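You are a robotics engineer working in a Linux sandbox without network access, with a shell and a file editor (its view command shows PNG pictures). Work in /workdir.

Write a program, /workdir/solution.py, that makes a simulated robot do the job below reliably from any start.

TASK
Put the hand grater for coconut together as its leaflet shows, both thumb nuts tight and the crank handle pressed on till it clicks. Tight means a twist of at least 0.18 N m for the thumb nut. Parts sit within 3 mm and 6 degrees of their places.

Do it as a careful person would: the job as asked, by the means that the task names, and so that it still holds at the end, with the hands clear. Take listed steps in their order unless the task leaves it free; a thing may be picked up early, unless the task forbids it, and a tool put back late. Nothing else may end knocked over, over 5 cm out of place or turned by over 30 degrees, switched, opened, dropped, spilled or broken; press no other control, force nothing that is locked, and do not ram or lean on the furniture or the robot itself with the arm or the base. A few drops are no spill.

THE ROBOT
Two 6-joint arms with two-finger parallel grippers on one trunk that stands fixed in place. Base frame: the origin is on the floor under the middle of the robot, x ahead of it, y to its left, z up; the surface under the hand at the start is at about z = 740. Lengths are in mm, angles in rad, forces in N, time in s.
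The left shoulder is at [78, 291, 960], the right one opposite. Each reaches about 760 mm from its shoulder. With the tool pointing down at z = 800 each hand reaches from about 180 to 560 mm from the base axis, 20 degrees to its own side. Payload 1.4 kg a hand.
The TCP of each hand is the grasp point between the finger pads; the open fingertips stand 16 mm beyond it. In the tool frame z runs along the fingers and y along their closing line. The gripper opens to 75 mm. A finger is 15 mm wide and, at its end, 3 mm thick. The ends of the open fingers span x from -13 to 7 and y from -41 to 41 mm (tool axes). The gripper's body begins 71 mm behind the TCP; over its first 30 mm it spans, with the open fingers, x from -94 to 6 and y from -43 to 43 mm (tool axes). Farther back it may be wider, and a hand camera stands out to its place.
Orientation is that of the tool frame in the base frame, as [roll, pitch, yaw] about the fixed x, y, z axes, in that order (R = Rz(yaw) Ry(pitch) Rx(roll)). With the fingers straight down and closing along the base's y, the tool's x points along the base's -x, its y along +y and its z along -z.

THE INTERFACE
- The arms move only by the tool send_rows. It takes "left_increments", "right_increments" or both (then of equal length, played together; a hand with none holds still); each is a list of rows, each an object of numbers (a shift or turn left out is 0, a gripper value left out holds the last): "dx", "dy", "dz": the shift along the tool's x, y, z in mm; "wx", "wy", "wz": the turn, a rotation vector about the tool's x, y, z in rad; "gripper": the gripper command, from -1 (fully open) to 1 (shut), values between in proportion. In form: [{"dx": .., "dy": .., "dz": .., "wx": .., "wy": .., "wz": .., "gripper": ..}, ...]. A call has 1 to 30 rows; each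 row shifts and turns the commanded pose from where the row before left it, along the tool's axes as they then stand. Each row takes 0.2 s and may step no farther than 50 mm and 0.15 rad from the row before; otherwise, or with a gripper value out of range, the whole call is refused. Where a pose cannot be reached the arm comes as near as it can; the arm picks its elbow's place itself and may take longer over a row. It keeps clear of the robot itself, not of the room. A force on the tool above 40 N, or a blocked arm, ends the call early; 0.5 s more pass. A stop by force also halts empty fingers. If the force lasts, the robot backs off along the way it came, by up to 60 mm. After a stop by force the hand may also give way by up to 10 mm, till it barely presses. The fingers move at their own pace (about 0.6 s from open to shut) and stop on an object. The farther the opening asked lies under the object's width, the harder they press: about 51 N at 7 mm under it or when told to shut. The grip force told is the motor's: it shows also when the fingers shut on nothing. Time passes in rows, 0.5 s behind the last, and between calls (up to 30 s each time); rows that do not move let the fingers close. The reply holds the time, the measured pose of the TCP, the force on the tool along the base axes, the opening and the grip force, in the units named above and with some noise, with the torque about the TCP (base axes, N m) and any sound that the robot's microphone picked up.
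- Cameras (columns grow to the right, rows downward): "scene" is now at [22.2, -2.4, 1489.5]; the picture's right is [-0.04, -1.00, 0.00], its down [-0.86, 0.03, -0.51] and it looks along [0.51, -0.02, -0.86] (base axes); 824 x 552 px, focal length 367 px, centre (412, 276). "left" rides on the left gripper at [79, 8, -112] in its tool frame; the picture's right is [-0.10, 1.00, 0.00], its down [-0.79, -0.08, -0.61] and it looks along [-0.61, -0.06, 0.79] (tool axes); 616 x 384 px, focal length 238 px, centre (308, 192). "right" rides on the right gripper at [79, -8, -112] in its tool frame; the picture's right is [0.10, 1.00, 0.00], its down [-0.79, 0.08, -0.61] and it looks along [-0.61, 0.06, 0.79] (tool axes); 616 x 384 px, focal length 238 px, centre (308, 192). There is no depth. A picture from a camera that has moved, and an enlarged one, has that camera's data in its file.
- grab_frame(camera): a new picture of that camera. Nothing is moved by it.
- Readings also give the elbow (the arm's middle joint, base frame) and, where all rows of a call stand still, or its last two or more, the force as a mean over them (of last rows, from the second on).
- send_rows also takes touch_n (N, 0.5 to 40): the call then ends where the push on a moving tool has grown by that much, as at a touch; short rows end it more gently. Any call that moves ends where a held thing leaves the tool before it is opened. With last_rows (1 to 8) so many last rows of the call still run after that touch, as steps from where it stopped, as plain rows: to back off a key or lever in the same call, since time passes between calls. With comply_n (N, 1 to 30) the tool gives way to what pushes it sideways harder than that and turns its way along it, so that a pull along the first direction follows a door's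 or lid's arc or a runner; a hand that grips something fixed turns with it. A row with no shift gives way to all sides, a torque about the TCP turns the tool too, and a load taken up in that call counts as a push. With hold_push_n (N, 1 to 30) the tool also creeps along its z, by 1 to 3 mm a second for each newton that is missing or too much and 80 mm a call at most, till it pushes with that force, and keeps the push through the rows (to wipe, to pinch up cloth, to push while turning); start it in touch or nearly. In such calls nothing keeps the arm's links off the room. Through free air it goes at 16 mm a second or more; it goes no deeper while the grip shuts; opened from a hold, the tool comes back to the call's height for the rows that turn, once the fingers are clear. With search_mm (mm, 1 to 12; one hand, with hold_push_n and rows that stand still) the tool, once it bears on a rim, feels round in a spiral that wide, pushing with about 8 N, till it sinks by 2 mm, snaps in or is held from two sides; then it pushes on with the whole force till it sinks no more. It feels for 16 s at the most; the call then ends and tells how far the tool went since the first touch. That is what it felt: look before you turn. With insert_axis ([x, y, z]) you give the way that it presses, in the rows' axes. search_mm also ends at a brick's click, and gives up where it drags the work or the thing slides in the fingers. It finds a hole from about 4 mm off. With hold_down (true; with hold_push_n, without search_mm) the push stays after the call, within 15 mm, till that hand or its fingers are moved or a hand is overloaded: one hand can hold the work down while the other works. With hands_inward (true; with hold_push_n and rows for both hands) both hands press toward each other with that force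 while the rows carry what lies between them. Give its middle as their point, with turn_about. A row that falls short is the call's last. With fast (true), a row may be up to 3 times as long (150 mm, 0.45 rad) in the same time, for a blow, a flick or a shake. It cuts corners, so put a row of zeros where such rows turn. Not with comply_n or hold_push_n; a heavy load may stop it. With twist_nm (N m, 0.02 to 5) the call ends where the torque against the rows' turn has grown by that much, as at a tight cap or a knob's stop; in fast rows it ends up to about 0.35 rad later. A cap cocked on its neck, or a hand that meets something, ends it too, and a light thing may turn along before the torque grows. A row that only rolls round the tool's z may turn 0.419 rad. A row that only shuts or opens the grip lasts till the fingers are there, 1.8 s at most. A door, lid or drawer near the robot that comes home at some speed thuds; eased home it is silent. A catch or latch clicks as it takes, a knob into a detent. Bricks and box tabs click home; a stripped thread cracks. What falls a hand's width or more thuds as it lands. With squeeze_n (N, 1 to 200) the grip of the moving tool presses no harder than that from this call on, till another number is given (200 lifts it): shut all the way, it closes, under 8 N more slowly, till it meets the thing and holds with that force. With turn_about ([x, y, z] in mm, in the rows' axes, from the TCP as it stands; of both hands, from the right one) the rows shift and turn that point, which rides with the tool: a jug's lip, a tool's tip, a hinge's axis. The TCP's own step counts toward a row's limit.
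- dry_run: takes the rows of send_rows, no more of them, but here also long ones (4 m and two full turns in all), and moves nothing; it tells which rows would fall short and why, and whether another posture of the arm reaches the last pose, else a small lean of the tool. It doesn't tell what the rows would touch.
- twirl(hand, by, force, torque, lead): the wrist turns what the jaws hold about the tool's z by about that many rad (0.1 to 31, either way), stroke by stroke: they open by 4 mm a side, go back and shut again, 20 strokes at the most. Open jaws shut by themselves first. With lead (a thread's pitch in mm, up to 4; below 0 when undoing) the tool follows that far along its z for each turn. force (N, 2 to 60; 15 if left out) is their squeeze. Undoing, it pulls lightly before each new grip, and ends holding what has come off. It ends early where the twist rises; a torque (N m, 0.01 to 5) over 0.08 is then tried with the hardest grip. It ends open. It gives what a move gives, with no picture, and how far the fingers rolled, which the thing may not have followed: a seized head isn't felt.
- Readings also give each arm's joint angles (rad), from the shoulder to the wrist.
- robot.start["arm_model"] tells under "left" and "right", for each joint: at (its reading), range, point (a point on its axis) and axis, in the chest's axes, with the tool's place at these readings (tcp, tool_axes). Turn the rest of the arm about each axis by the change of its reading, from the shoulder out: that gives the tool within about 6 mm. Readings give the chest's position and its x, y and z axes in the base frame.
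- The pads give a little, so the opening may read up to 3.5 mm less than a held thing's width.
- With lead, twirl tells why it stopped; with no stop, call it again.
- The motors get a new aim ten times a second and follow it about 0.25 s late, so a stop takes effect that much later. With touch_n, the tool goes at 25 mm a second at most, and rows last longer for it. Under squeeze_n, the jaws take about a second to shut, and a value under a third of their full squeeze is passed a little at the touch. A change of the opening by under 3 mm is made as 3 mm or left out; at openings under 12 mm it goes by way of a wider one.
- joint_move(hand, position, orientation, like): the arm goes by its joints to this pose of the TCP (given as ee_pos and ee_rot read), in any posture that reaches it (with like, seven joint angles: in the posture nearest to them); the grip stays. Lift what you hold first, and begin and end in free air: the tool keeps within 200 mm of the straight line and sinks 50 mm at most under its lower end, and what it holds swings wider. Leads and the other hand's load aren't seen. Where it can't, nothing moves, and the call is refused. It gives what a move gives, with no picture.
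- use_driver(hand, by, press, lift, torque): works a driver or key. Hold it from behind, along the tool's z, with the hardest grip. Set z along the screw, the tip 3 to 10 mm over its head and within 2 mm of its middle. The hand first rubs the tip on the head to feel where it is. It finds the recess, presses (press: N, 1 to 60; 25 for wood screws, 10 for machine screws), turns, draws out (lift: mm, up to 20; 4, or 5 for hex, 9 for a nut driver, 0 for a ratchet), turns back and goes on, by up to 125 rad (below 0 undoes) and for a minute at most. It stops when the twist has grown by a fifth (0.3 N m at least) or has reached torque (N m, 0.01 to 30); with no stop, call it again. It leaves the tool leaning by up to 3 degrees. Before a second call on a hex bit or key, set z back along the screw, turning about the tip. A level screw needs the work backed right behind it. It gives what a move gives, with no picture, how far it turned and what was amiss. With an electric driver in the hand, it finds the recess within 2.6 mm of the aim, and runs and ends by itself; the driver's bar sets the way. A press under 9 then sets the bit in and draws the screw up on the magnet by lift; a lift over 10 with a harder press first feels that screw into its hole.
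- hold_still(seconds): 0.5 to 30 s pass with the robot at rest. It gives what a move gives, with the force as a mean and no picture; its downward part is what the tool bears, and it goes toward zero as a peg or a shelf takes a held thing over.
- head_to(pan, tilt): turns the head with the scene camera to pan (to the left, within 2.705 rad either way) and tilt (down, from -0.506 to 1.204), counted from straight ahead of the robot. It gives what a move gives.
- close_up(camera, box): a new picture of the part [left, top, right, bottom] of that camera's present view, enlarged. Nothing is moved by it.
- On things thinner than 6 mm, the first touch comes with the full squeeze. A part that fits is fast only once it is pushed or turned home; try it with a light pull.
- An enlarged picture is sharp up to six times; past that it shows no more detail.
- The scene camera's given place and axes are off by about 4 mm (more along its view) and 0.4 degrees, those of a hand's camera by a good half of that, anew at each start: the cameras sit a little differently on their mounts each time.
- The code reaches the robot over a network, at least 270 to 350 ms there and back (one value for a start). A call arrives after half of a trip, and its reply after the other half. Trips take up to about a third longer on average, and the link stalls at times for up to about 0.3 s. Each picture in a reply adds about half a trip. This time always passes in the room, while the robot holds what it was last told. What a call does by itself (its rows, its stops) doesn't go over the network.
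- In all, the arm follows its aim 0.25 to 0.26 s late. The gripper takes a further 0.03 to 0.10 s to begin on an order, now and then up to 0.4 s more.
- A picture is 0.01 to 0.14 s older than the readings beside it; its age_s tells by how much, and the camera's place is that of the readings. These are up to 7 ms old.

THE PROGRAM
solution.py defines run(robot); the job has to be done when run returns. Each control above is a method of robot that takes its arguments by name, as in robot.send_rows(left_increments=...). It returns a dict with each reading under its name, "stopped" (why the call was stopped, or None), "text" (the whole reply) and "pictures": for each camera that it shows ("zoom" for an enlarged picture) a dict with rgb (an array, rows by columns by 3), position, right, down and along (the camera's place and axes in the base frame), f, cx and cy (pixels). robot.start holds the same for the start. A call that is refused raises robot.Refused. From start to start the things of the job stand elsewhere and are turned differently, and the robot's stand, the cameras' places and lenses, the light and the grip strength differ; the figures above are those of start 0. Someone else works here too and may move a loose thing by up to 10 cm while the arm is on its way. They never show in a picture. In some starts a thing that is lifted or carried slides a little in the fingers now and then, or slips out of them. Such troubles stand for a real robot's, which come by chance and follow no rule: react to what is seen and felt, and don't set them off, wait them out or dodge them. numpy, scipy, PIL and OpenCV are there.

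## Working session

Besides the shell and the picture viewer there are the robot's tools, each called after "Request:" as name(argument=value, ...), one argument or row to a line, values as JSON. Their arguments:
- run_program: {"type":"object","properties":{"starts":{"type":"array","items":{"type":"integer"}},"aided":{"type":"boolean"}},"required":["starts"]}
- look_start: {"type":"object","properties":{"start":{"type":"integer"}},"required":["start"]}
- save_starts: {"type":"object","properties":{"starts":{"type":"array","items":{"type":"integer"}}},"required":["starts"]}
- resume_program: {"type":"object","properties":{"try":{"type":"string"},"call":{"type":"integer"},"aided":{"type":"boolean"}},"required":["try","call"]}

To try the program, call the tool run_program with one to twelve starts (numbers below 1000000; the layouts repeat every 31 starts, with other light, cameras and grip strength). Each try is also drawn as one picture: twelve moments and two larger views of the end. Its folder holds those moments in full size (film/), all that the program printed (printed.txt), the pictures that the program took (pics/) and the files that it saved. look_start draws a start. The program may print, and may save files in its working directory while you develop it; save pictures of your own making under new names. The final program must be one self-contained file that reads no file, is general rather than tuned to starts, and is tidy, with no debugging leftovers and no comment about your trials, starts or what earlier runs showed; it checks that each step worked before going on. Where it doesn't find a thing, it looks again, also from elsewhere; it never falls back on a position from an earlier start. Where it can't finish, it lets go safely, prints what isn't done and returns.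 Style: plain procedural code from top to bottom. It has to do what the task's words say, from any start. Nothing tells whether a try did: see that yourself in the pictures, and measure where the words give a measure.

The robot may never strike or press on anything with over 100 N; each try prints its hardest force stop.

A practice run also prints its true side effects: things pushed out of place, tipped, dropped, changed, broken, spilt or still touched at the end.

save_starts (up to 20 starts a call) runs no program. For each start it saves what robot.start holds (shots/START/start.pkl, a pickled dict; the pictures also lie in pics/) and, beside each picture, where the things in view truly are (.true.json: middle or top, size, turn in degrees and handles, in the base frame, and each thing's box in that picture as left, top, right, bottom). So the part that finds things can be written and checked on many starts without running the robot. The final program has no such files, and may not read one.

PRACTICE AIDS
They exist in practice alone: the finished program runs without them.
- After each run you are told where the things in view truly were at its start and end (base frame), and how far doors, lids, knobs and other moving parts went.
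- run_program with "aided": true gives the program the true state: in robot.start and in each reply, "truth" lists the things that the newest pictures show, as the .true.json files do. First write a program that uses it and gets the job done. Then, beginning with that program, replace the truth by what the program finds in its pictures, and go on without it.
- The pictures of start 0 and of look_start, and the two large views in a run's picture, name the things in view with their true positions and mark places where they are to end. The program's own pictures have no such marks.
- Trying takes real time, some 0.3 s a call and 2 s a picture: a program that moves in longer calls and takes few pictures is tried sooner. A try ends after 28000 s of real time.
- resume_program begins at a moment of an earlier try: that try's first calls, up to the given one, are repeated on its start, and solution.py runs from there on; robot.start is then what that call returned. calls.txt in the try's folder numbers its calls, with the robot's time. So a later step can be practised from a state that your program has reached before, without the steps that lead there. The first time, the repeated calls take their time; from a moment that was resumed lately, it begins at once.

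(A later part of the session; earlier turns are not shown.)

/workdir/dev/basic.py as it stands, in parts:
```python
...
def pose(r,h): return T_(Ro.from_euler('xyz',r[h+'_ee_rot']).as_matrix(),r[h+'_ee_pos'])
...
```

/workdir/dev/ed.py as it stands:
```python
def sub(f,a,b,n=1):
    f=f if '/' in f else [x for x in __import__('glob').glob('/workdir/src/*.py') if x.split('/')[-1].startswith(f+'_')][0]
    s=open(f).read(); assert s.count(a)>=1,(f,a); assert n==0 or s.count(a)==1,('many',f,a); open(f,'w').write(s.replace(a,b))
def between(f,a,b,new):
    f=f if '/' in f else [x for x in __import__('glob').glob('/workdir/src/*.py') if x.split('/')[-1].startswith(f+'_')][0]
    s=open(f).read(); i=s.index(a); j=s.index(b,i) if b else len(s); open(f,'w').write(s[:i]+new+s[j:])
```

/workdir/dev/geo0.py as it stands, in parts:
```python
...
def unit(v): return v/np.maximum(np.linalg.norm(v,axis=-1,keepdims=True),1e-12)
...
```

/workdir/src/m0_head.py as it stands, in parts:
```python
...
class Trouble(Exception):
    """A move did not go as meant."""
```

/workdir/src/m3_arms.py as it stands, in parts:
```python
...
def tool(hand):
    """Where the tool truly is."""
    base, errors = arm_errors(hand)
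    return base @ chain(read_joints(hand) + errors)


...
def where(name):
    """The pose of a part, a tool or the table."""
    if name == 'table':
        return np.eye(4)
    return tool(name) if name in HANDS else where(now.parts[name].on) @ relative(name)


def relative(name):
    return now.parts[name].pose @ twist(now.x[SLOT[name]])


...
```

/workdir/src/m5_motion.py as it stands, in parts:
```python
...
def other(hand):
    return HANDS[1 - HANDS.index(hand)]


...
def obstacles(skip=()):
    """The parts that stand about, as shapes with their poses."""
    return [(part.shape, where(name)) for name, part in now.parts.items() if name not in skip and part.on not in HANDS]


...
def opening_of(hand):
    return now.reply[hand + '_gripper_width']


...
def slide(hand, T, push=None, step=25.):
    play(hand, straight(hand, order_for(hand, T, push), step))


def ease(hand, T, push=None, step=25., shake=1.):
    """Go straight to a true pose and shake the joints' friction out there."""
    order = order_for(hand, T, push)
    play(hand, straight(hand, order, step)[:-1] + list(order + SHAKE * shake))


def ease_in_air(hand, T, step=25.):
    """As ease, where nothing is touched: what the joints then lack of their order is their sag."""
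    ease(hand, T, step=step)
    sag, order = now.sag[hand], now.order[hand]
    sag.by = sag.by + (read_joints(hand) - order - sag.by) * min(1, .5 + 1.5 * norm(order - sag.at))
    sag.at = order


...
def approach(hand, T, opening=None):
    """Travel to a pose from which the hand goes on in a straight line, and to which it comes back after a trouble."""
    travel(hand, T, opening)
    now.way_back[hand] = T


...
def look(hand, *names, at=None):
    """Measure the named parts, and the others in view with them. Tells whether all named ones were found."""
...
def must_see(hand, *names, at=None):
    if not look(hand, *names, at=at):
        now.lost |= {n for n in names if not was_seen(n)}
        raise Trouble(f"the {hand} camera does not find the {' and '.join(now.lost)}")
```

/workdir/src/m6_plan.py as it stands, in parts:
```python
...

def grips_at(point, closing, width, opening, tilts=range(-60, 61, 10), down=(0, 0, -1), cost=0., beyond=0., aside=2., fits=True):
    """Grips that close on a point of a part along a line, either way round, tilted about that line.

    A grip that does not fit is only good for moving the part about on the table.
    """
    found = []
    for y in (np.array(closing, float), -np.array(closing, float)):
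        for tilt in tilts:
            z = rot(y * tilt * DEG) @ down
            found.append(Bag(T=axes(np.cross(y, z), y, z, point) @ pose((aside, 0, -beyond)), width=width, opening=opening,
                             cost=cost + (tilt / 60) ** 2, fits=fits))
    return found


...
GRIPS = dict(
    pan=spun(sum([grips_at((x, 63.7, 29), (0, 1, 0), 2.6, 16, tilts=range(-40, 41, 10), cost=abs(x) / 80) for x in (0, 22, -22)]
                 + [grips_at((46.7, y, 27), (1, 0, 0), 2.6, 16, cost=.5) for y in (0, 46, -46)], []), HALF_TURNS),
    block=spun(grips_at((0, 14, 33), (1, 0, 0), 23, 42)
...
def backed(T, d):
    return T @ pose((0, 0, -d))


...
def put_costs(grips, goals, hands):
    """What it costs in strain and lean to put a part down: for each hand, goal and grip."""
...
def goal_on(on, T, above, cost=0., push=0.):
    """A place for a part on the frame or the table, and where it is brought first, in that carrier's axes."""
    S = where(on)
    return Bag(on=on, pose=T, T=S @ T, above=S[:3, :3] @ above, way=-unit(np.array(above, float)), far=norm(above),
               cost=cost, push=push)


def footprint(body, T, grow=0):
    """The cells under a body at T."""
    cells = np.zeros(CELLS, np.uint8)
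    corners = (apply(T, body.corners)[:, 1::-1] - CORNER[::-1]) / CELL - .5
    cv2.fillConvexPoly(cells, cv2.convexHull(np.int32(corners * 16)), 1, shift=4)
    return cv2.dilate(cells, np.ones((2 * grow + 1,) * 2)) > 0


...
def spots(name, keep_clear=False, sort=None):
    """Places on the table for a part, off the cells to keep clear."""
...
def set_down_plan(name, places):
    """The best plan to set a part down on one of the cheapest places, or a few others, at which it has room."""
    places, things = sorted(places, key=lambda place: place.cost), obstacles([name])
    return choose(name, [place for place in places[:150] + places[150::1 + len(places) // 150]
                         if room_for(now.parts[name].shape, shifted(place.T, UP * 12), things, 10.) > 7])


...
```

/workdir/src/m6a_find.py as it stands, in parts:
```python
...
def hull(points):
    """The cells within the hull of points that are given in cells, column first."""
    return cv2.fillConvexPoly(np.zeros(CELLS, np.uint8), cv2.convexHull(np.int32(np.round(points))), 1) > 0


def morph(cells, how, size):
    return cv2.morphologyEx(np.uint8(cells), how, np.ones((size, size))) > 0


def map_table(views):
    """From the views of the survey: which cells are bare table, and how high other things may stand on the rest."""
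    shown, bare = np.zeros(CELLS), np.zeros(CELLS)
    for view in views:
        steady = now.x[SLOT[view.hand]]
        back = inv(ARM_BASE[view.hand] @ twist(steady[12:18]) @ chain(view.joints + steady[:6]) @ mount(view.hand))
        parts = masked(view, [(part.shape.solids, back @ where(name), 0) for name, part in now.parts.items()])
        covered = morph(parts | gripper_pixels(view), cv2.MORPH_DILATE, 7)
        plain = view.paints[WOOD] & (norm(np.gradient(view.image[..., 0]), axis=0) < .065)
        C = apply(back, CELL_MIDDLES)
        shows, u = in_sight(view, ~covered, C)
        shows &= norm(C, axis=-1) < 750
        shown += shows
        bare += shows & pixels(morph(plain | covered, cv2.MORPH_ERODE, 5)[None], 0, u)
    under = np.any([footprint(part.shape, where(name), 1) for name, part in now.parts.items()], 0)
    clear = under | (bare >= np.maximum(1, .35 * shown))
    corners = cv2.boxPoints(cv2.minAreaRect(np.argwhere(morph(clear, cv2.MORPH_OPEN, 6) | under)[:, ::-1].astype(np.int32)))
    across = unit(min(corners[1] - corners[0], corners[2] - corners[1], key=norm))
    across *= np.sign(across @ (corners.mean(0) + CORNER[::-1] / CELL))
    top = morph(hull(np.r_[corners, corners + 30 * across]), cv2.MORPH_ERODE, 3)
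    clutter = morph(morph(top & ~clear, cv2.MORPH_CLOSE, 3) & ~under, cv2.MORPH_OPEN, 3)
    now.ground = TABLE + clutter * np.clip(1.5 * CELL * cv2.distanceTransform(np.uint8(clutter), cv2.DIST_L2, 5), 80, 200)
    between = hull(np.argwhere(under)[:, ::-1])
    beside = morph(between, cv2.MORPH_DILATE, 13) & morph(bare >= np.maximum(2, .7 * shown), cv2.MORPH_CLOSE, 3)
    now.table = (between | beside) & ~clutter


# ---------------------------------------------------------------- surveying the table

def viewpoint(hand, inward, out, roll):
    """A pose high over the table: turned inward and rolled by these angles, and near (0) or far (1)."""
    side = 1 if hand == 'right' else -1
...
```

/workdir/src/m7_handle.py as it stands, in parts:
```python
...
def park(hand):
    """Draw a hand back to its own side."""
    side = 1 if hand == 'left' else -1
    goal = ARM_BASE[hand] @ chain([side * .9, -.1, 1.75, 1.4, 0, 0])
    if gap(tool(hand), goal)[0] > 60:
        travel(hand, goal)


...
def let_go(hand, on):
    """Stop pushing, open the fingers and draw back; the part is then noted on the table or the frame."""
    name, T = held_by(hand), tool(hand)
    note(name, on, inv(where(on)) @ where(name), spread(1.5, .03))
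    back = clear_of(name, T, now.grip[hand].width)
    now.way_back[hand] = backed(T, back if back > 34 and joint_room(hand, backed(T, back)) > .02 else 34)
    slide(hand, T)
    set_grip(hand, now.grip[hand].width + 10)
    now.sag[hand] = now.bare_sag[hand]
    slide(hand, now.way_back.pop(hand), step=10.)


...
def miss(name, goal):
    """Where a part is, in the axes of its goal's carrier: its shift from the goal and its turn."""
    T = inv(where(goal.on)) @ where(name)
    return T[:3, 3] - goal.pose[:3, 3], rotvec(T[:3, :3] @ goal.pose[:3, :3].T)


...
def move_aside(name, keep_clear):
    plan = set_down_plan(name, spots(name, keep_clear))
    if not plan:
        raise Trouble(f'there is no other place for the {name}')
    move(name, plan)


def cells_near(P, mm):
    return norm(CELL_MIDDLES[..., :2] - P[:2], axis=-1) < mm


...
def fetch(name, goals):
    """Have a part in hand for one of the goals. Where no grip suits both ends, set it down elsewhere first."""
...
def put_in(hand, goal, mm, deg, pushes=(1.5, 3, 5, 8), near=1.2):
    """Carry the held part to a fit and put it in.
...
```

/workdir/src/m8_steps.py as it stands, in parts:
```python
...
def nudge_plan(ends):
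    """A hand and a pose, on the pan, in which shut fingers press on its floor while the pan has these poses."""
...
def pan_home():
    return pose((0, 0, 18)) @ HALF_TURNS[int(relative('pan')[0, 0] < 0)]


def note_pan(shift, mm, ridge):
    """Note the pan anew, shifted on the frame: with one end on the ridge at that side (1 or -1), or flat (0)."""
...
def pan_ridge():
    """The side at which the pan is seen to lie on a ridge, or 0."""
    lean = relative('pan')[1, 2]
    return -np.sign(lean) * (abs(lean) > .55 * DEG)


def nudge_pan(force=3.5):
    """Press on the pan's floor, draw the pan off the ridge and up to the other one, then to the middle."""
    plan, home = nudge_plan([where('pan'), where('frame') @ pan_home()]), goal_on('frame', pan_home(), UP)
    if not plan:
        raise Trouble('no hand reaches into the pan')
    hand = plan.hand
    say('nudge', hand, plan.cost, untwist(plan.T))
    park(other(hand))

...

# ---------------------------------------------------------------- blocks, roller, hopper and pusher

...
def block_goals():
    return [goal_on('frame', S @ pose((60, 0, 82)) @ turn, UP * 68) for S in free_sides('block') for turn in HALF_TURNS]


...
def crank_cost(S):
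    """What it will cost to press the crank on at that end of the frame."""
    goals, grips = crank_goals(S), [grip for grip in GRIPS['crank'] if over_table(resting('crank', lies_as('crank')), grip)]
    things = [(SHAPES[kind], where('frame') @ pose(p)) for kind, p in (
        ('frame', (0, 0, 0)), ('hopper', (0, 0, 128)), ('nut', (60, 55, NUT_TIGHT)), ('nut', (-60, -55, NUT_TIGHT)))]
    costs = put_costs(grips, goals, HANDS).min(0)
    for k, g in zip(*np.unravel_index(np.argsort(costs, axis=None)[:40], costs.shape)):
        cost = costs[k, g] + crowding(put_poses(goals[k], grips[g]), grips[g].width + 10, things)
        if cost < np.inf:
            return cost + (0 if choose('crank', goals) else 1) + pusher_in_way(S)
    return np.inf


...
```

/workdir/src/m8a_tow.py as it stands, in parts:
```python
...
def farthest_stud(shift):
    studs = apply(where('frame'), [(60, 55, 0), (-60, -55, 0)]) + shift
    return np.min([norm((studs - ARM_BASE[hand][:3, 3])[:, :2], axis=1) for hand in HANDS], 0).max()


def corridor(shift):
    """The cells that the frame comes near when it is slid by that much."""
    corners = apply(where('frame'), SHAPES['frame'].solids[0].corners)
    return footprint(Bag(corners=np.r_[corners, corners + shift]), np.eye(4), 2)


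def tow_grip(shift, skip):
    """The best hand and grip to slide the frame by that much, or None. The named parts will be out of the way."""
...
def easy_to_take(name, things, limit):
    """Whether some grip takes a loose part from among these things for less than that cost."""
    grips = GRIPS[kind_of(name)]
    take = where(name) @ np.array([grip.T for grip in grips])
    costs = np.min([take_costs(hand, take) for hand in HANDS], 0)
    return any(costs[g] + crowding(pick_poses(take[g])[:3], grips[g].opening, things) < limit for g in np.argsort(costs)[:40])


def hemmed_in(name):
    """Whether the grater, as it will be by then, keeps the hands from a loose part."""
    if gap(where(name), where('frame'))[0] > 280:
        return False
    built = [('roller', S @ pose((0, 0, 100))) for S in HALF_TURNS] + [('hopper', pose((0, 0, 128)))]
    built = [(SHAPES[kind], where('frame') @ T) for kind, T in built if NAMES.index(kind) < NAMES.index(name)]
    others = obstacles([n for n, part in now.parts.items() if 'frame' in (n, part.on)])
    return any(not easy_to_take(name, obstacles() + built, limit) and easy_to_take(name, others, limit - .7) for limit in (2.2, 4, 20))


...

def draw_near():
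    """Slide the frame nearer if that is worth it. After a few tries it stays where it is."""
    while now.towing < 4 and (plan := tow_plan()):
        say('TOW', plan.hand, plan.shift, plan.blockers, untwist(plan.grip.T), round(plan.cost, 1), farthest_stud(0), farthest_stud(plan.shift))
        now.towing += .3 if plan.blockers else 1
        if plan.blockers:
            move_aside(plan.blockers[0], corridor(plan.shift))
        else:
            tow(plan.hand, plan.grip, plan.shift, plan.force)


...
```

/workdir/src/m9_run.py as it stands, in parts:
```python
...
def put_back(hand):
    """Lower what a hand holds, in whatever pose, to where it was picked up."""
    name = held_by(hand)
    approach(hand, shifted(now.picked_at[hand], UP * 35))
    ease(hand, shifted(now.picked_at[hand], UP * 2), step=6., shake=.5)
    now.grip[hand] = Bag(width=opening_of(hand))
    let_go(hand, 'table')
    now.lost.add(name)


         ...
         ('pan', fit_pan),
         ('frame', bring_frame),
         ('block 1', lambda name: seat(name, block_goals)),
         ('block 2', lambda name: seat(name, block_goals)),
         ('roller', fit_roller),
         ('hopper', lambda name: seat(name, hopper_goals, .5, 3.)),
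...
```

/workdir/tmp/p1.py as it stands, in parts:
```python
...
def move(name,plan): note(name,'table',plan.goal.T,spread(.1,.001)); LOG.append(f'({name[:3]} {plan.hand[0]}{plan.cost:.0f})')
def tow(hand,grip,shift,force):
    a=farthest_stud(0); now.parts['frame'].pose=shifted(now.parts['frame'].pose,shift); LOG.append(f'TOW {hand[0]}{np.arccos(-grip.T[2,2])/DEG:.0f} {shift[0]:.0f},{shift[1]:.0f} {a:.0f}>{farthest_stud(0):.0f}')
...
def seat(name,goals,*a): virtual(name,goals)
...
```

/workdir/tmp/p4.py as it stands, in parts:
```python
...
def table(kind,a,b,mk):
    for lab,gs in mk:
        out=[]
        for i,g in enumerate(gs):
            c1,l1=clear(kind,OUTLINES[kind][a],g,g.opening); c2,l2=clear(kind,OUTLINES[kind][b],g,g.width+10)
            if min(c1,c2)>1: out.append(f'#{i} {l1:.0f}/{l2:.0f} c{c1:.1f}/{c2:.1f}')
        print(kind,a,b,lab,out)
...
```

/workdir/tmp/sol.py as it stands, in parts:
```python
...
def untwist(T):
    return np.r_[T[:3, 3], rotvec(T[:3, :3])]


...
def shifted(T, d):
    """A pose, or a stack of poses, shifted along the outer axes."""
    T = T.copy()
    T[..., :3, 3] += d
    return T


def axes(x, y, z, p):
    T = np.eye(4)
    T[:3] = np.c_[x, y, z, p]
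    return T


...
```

View /workdir/tmp/a.png

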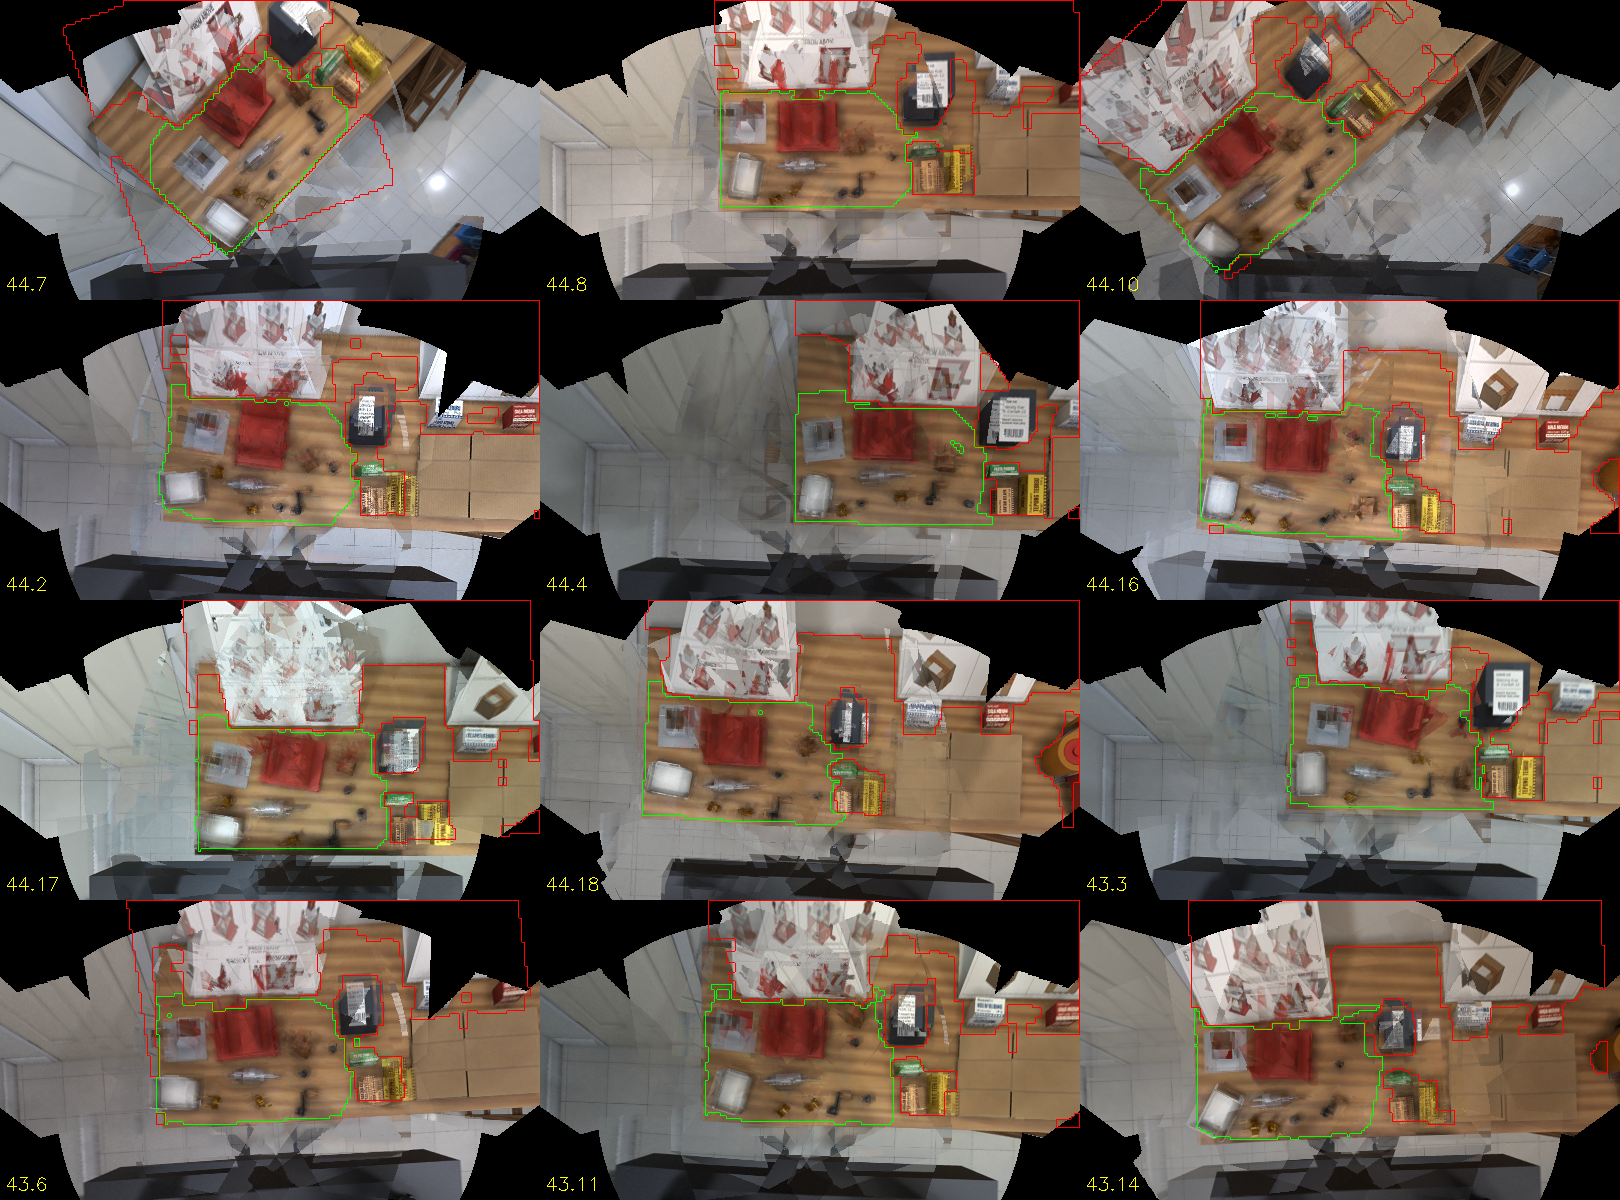

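```bash
cd /workdir; cat > tmp/e1.py <<'E'
import sys; sys.path.insert(0,'dev')
from ed import *
between('m6a',"    corners = cv2.boxPoints(","# ---------------------------------------------------------------- surveying",'''    between = hull(np.argwhere(under)[:, ::-1])
    top = table_top(morph(clear, cv2.MORPH_OPEN, 6) | under, morph(between, cv2.MORPH_DILATE, 31))
    clutter = morph(morph(top & ~clear, cv2.MORPH_CLOSE, 3) & ~under, cv2.MORPH_OPEN, 3)
    now.ground = TABLE + clutter * np.clip(1.5 * CELL * cv2.distanceTransform(np.uint8(clutter), cv2.DIST_L2, 5), 80, 200)
    beside = top & morph(between, cv2.MORPH_DILATE, 25) & morph(bare >= np.maximum(2, .7 * shown), cv2.MORPH_CLOSE, 3)
    now.table = (between | beside) & ~clutter


''')
sub('m6a','''def map_table(views):''','''def table_top(wooden, near):
    """The cells between the table's ends and behind its front edge, which the wooden cells near the parts show best."""
    angle = cv2.minAreaRect(np.float32(CELL_MIDDLES[wooden & near, :2]))[2] * DEG
    along, depth = sorted(np.moveaxis((CELL_MIDDLES @ rot(UP * angle))[..., :2], 2, 0), key=lambda side: -np.ptp(side[wooden]))
    depth = depth * np.sign(depth[wooden & near].mean())
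    return (depth > depth[wooden & near].min() + 5) & (along > along[wooden].min() + 5) & (along < along[wooden].max() - 5)


def map_table(views):''')
# wider release
sub('m6',"beyond=0., aside=2., fits=True):","beyond=0., aside=2., fits=True, slack=10.):")
sub('m6',"    A grip that does not fit is only good for moving the part about on the table.","    A grip that does not fit is only good for moving the part about on the table. To let go, the fingers open by slack.")
sub('m6',"cost=cost + (tilt / 60) ** 2, fits=fits))","cost=cost + (tilt / 60) ** 2, fits=fits, loose=width + slack))")
sub('m6',"cost=abs(x) / 80) for x in (0, 22, -22)]\n                 + [grips_at((46.7, y, 27), (1, 0, 0), 2.6, 16, cost=.5) for y in (0, 46, -46)], []), HALF_TURNS),",
"cost=abs(x) / 80, slack=30)\n                  for x in (0, 22, -22)]\n                 + [grips_at((46.7, y, 27), (1, 0, 0), 2.6, 16, cost=.5, slack=16) for y in (0, 46, -46)], []), HALF_TURNS),")
sub('m6',"grips[g].width + 10","grips[g].loose",0)
sub('m8',"grips[g].width + 10","grips[g].loose",0)
sub('m7',"now.grip[hand].width + 10","now.grip[hand].loose")
sub('m9',"Bag(width=opening_of(hand))","Bag(width=opening_of(hand), loose=opening_of(hand) + 14)")
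# towing
between('m8a',"def hemmed_in(name):","def tow(hand",'''def hemmed_in(name, built, limits):
    """Whether the frame, with the things to be built on it, makes it cost more than a limit to take a loose part."""
    others = obstacles([n for n, part in now.parts.items() if 'frame' in (n, part.on)])
    return gap(where(name), where('frame'))[0] < 280 and any(
        not easy_to_take(name, obstacles() + built, limit) and easy_to_take(name, others, limit - .7) for limit in limits)


def after_tow(shift, loose):
    """With the frame slid by that much: whether the crank can be pressed on, and which of the loose parts are hemmed in."""
    frame = now.parts['frame']
    home, frame.pose = frame.pose, shifted(frame.pose, shift)
    fits = any(crank_cost(S) < np.inf for S in HALF_TURNS)
    hemmed = [name for name in loose if fits and hemmed_in(name, [], (4, 20))]
    frame.pose = home
    return fits, hemmed


def tow_plan(gone):
    """Where to slide the frame, how, and which parts are in its way; or None if it is best left where it is.

    The parts named as gone can be fitted first, so it costs nothing if they are in the way.
    """
    def stretch(shift):
        return max(farthest_stud(shift) - EASY_REACH, 0) / 20

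    loose = {name: footprint(part.shape, where(name)) for name, part in now.parts.items() if part.on == 'table' and name != 'frame'}
    free, here, choices = now.table & (now.ground <= TABLE), corridor(0), []
    for x, y in product(range(-240, 1, 15), range(-210, 211, 15)):
        shift = np.array([x, y, 0.])
        cost = 1 + stretch(shift) + norm(shift) / 150
        if cost < stretch(0) and free[corridor(shift) & ~here].all():
            way = corridor(shift) & ~here
            blockers = [name for name, cells in loose.items() if (cells & way).any()]
            choices.append((cost + .7 * len(set(blockers) - set(gone)), shift, blockers))
    choices, tries = sorted((choice for choice in choices if choice[0] < stretch(0)), key=lambda choice: choice[0]), 0
    while choices and tries < 60:
        (_, shift, blockers), tries = choices.pop(0), tries + 1
        plan = tow_grip(shift, blockers)
        fits, hemmed = after_tow(shift, [name for name in loose if name not in blockers]) if plan else (False, [])
        if fits:
            plan.blockers = {name: corridor(shift) | cells_near(where('frame')[:3, 3] + shift, 180 * (name in hemmed))
                             for name in blockers + hemmed}
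            stuck = {name for name, keep_clear in plan.blockers.items()
                     if name not in gone and not set_down_plan(name, spots(name, keep_clear))}
            if not stuck:
                return plan
            choices = [choice for choice in choices if not stuck & set(choice[2]) or norm(choice[1] - shift) > 50]
    return None


''')
between('m8a',"def draw_near():",None,'''def draw_near(gone=()):
    """Slide the frame nearer if that is worth it and need not wait for the parts named as gone; but not ever again."""
    while now.towing < 4 and (plan := tow_plan(gone)) and not plan.blockers.keys() & gone:
        say('TOW', plan.hand, plan.shift, list(plan.blockers), untwist(plan.grip.T), round(plan.cost, 1), farthest_stud(0), farthest_stud(plan.shift))
        now.towing += .3 if plan.blockers else 1
        if plan.blockers:
            move_aside(*next(iter(plan.blockers.items())))
        else:
            now.pan_is_home = False
            tow(plan.hand, plan.grip, plan.shift, plan.force)


# ---------------------------------------------------------------- the steps that need the frame near

def fit_pan(name):
    if now.parts[name].on != 'frame':
        if now.parts[name].on == 'table' and not nudge_plan([where('frame') @ pose((0, 0, 18))]):
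            draw_near()
        lay_pan()
    if not nudge_plan([where(name), where('frame') @ pan_home()]):
        draw_near()
    centre_pan()


def bring_frame(_):
    """Blocks that are in the way are fitted first if the hands reach both slots. Sliding shakes the pan about."""
    blocks = [name for name in ('block 1', 'block 2') if now.parts[name].on == 'table']
    reached = blocks and put_costs(GRIPS['block'], block_goals(), HANDS).min((0, 2)).reshape(-1, 2).min(1).max() < 2.5
    draw_near(blocks if reached else ())
    if not now.pan_is_home:
        note_pan(0, 2.5, 0)
        centre_pan()


def fit_roller(name):
    """Parts that the grater would hem in are moved off while they can still be taken."""
    built = [(SHAPES['roller'], where('frame') @ S @ pose((0, 0, 100))) for S in HALF_TURNS]
    for loose in NAMES[NAMES.index(name) + 1:]:
        if now.parts[name].on == 'table' and hemmed_in(loose, built, (2.2, 4, 20)):
            plan = set_down_plan(loose, spots(loose, cells_near(where('frame')[:3, 3], 190)))
            if plan:
                move(loose, plan)
        if loose == 'hopper':
            built.append((SHAPES[loose], where('frame') @ pose((0, 0, 128))))
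    seat(name, roller_goals)
''')
between('m8',"def nudge_pan(","# ---------------------------------------------------------------- blocks",'''def pan_within(mm):
    off, turned = miss('pan', goal_on('frame', pan_home(), UP))
    return norm(off[:2]) < mm and abs(off[2]) < 1.2 and abs(turned[2]) < 4 * DEG and not pan_ridge()


def nudge_pan(hand, tip, force=3.5):
    """Press on the pan's floor, draw the pan off the ridge and up to the other one, then to the middle."""
    def way_home():
        return where('frame')[:3, :3] @ (miss('pan', goal_on('frame', pan_home(), UP))[0] * (-1, -1, 0))

    ease(hand, tip, -UP * force, step=5.)
    look(hand, 'pan', 'frame')
    turned, friction = tool(hand)[:3, :3].T, 2.
    for tries in range(12):
        way, ridge, before = way_home(), pan_ridge(), tool(hand)[:3, 3]
        say('pan', rel('pan'), 'friction', round(friction, 1), 'tip', (inv(where('pan')) @ tool(hand))[:3, 3])
        if norm(way) < 1 + .06 * tries and not ridge:
            break
        last = ridge and norm(way) < 22
        step = way - where('frame')[:3, 1] * ridge * 9 if last else way * min(1, 25 / norm(way), 1 - 8 * abs(ridge) / norm(way))
        ease(hand, axes(*turned, before + step), unit(step) * friction - UP * force, step=5.)
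        moved = (tool(hand)[:3, 3] - before) * (1, 1, 0)
        note_pan(moved, 1 + .3 * norm(moved), 0 if last else ridge)
        look(hand, 'pan', 'frame')
        if not last:
            friction = np.clip(friction + np.clip(.25 * (step - way + way_home()) @ unit(step), -.6, .6), 0, 4)
    here = axes(*turned, tool(hand)[:3, 3])
    ease(hand, here, shake=.7)
    slide(hand, shifted(here, UP * 20), step=8.)
    note_pan(0, 1.5, pan_ridge())
    must_see(hand, 'pan', 'frame')


def centre_pan():
    """Look at the pan from close by and, unless it lies flat in the middle, bring it there."""
    plan = nudge_plan([where('pan'), where('frame') @ pan_home()])
    if not plan:
        raise Trouble('no hand reaches into the pan')
    say('nudge', plan.hand, plan.cost, untwist(plan.T))

    def tip():
        return where('frame') @ axes(*pan_home()[:3, :3].T, relative('pan')[:3, 3]) @ plan.T

    park(other(plan.hand))
    approach(plan.hand, backed(tip(), 50), 0)
    must_see(plan.hand, 'pan', 'frame')
    ease_in_air(plan.hand, shifted(tip(), UP * 8), step=15.)
    must_see(plan.hand, 'pan', 'frame')
    say('pan before', rel('pan'))
    if not pan_within(1.7):
        nudge_pan(plan.hand, tip())
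    say('pan after', rel('pan'))
    slide(plan.hand, backed(tip(), 50))
    now.pan_is_home = pan_within(2.2)
    if not now.pan_is_home:
        raise Trouble('the pan is not in the middle')


def lay_pan():
    plan = fetch('pan', pan_goals)
    put_in(plan.hand, plan.goal, 1.2, 1., near=2.5)
    let_go(plan.hand, 'frame')
    note_pan(0, 2.5, np.sign(relative('pan')[1, 3]))
    must_see(plan.hand, 'pan', 'frame')


''')
sub('m9',"""         ('roller', fit_roller),""","""         ('frame', bring_frame),
         ('roller', fit_roller),""")
E
python tmp/e1.py; grep -n "towing" src/*.py | head; sed -n '/^def begin/,/^$/p' src/m3_arms.py
```

```text
src/m3_arms.py:79:    now.parts, now.unsure, now.lost, now.towing = {}, {}, set(), 0
src/m8a_tow.py:130:    while now.towing < 4 and (plan := tow_plan(gone)) and not plan.blockers.keys() & gone:
src/m8a_tow.py:132:        now.towing += .3 if plan.blockers else 1
def begin(robot):
    start = robot.start
    now.robot, now.reply, now.heard = robot, start, ''
    now.parts, now.unsure, now.lost, now.towing = {}, {}, set(), 0
    now.grip, now.picked_at, now.bare_sag, now.way_back, now.failed = {}, {}, {}, {}, []
    now.ground = np.full(CELLS, TABLE)
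    now.x = np.zeros(SLOT[NAMES[-1]].stop)
    now.P = np.zeros((len(now.x), len(now.x)))
    now.read = {hand: read_pose(start, hand) for hand in HANDS}
    now.mount = {hand: inv(now.read[hand]) @ camera_pose(start['pictures'][hand]) for hand in HANDS}
    now.lens = {hand: Bag(f=p['f'], centre=np.array([p['cx'], p['cy']])) for hand, p in start['pictures'].items()}
    now.seen_at = {hand: read_joints(hand) for hand in HANDS}
    now.order, now.sag = dict(now.seen_at), {hand: Bag(by=np.zeros(6), at=np.zeros(6)) for hand in HANDS}
    for hand in HANDS:
        now.P[SLOT[hand], SLOT[hand]] = np.diag(np.r_[[2.5 * DEG] * 6, PASSING, [25] * 3, [DEG] * 3, [2] * 3, [.3 * DEG] * 3] ** 2)
        H = slope(lambda: tool(hand), [hand])
        absorb(H, np.diag([1 / 12 ** 2] * 3 + [0] * 3), np.zeros(6))
```

```bash
cd /workdir; wc -l src/*; ls runs | tail -15
```

```text
    28 src/m0_head.py
   133 src/m1_geometry.py
    75 src/m2_parts.py
   211 src/m3_arms.py
   192 src/m4_vision.py
   258 src/m5_motion.py
   213 src/m6_plan.py
   287 src/m6a_find.py
   245 src/m7_handle.py
   315 src/m8_steps.py
   172 src/m8a_tow.py
   134 src/m9_run.py
  2263 total
043_start2
043_start3
043_start5
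043_start6
043_start8
044_start10
044_start13
044_start16
044_start17
044_start18
044_start19
044_start2
044_start4
044_start7
044_start8
```

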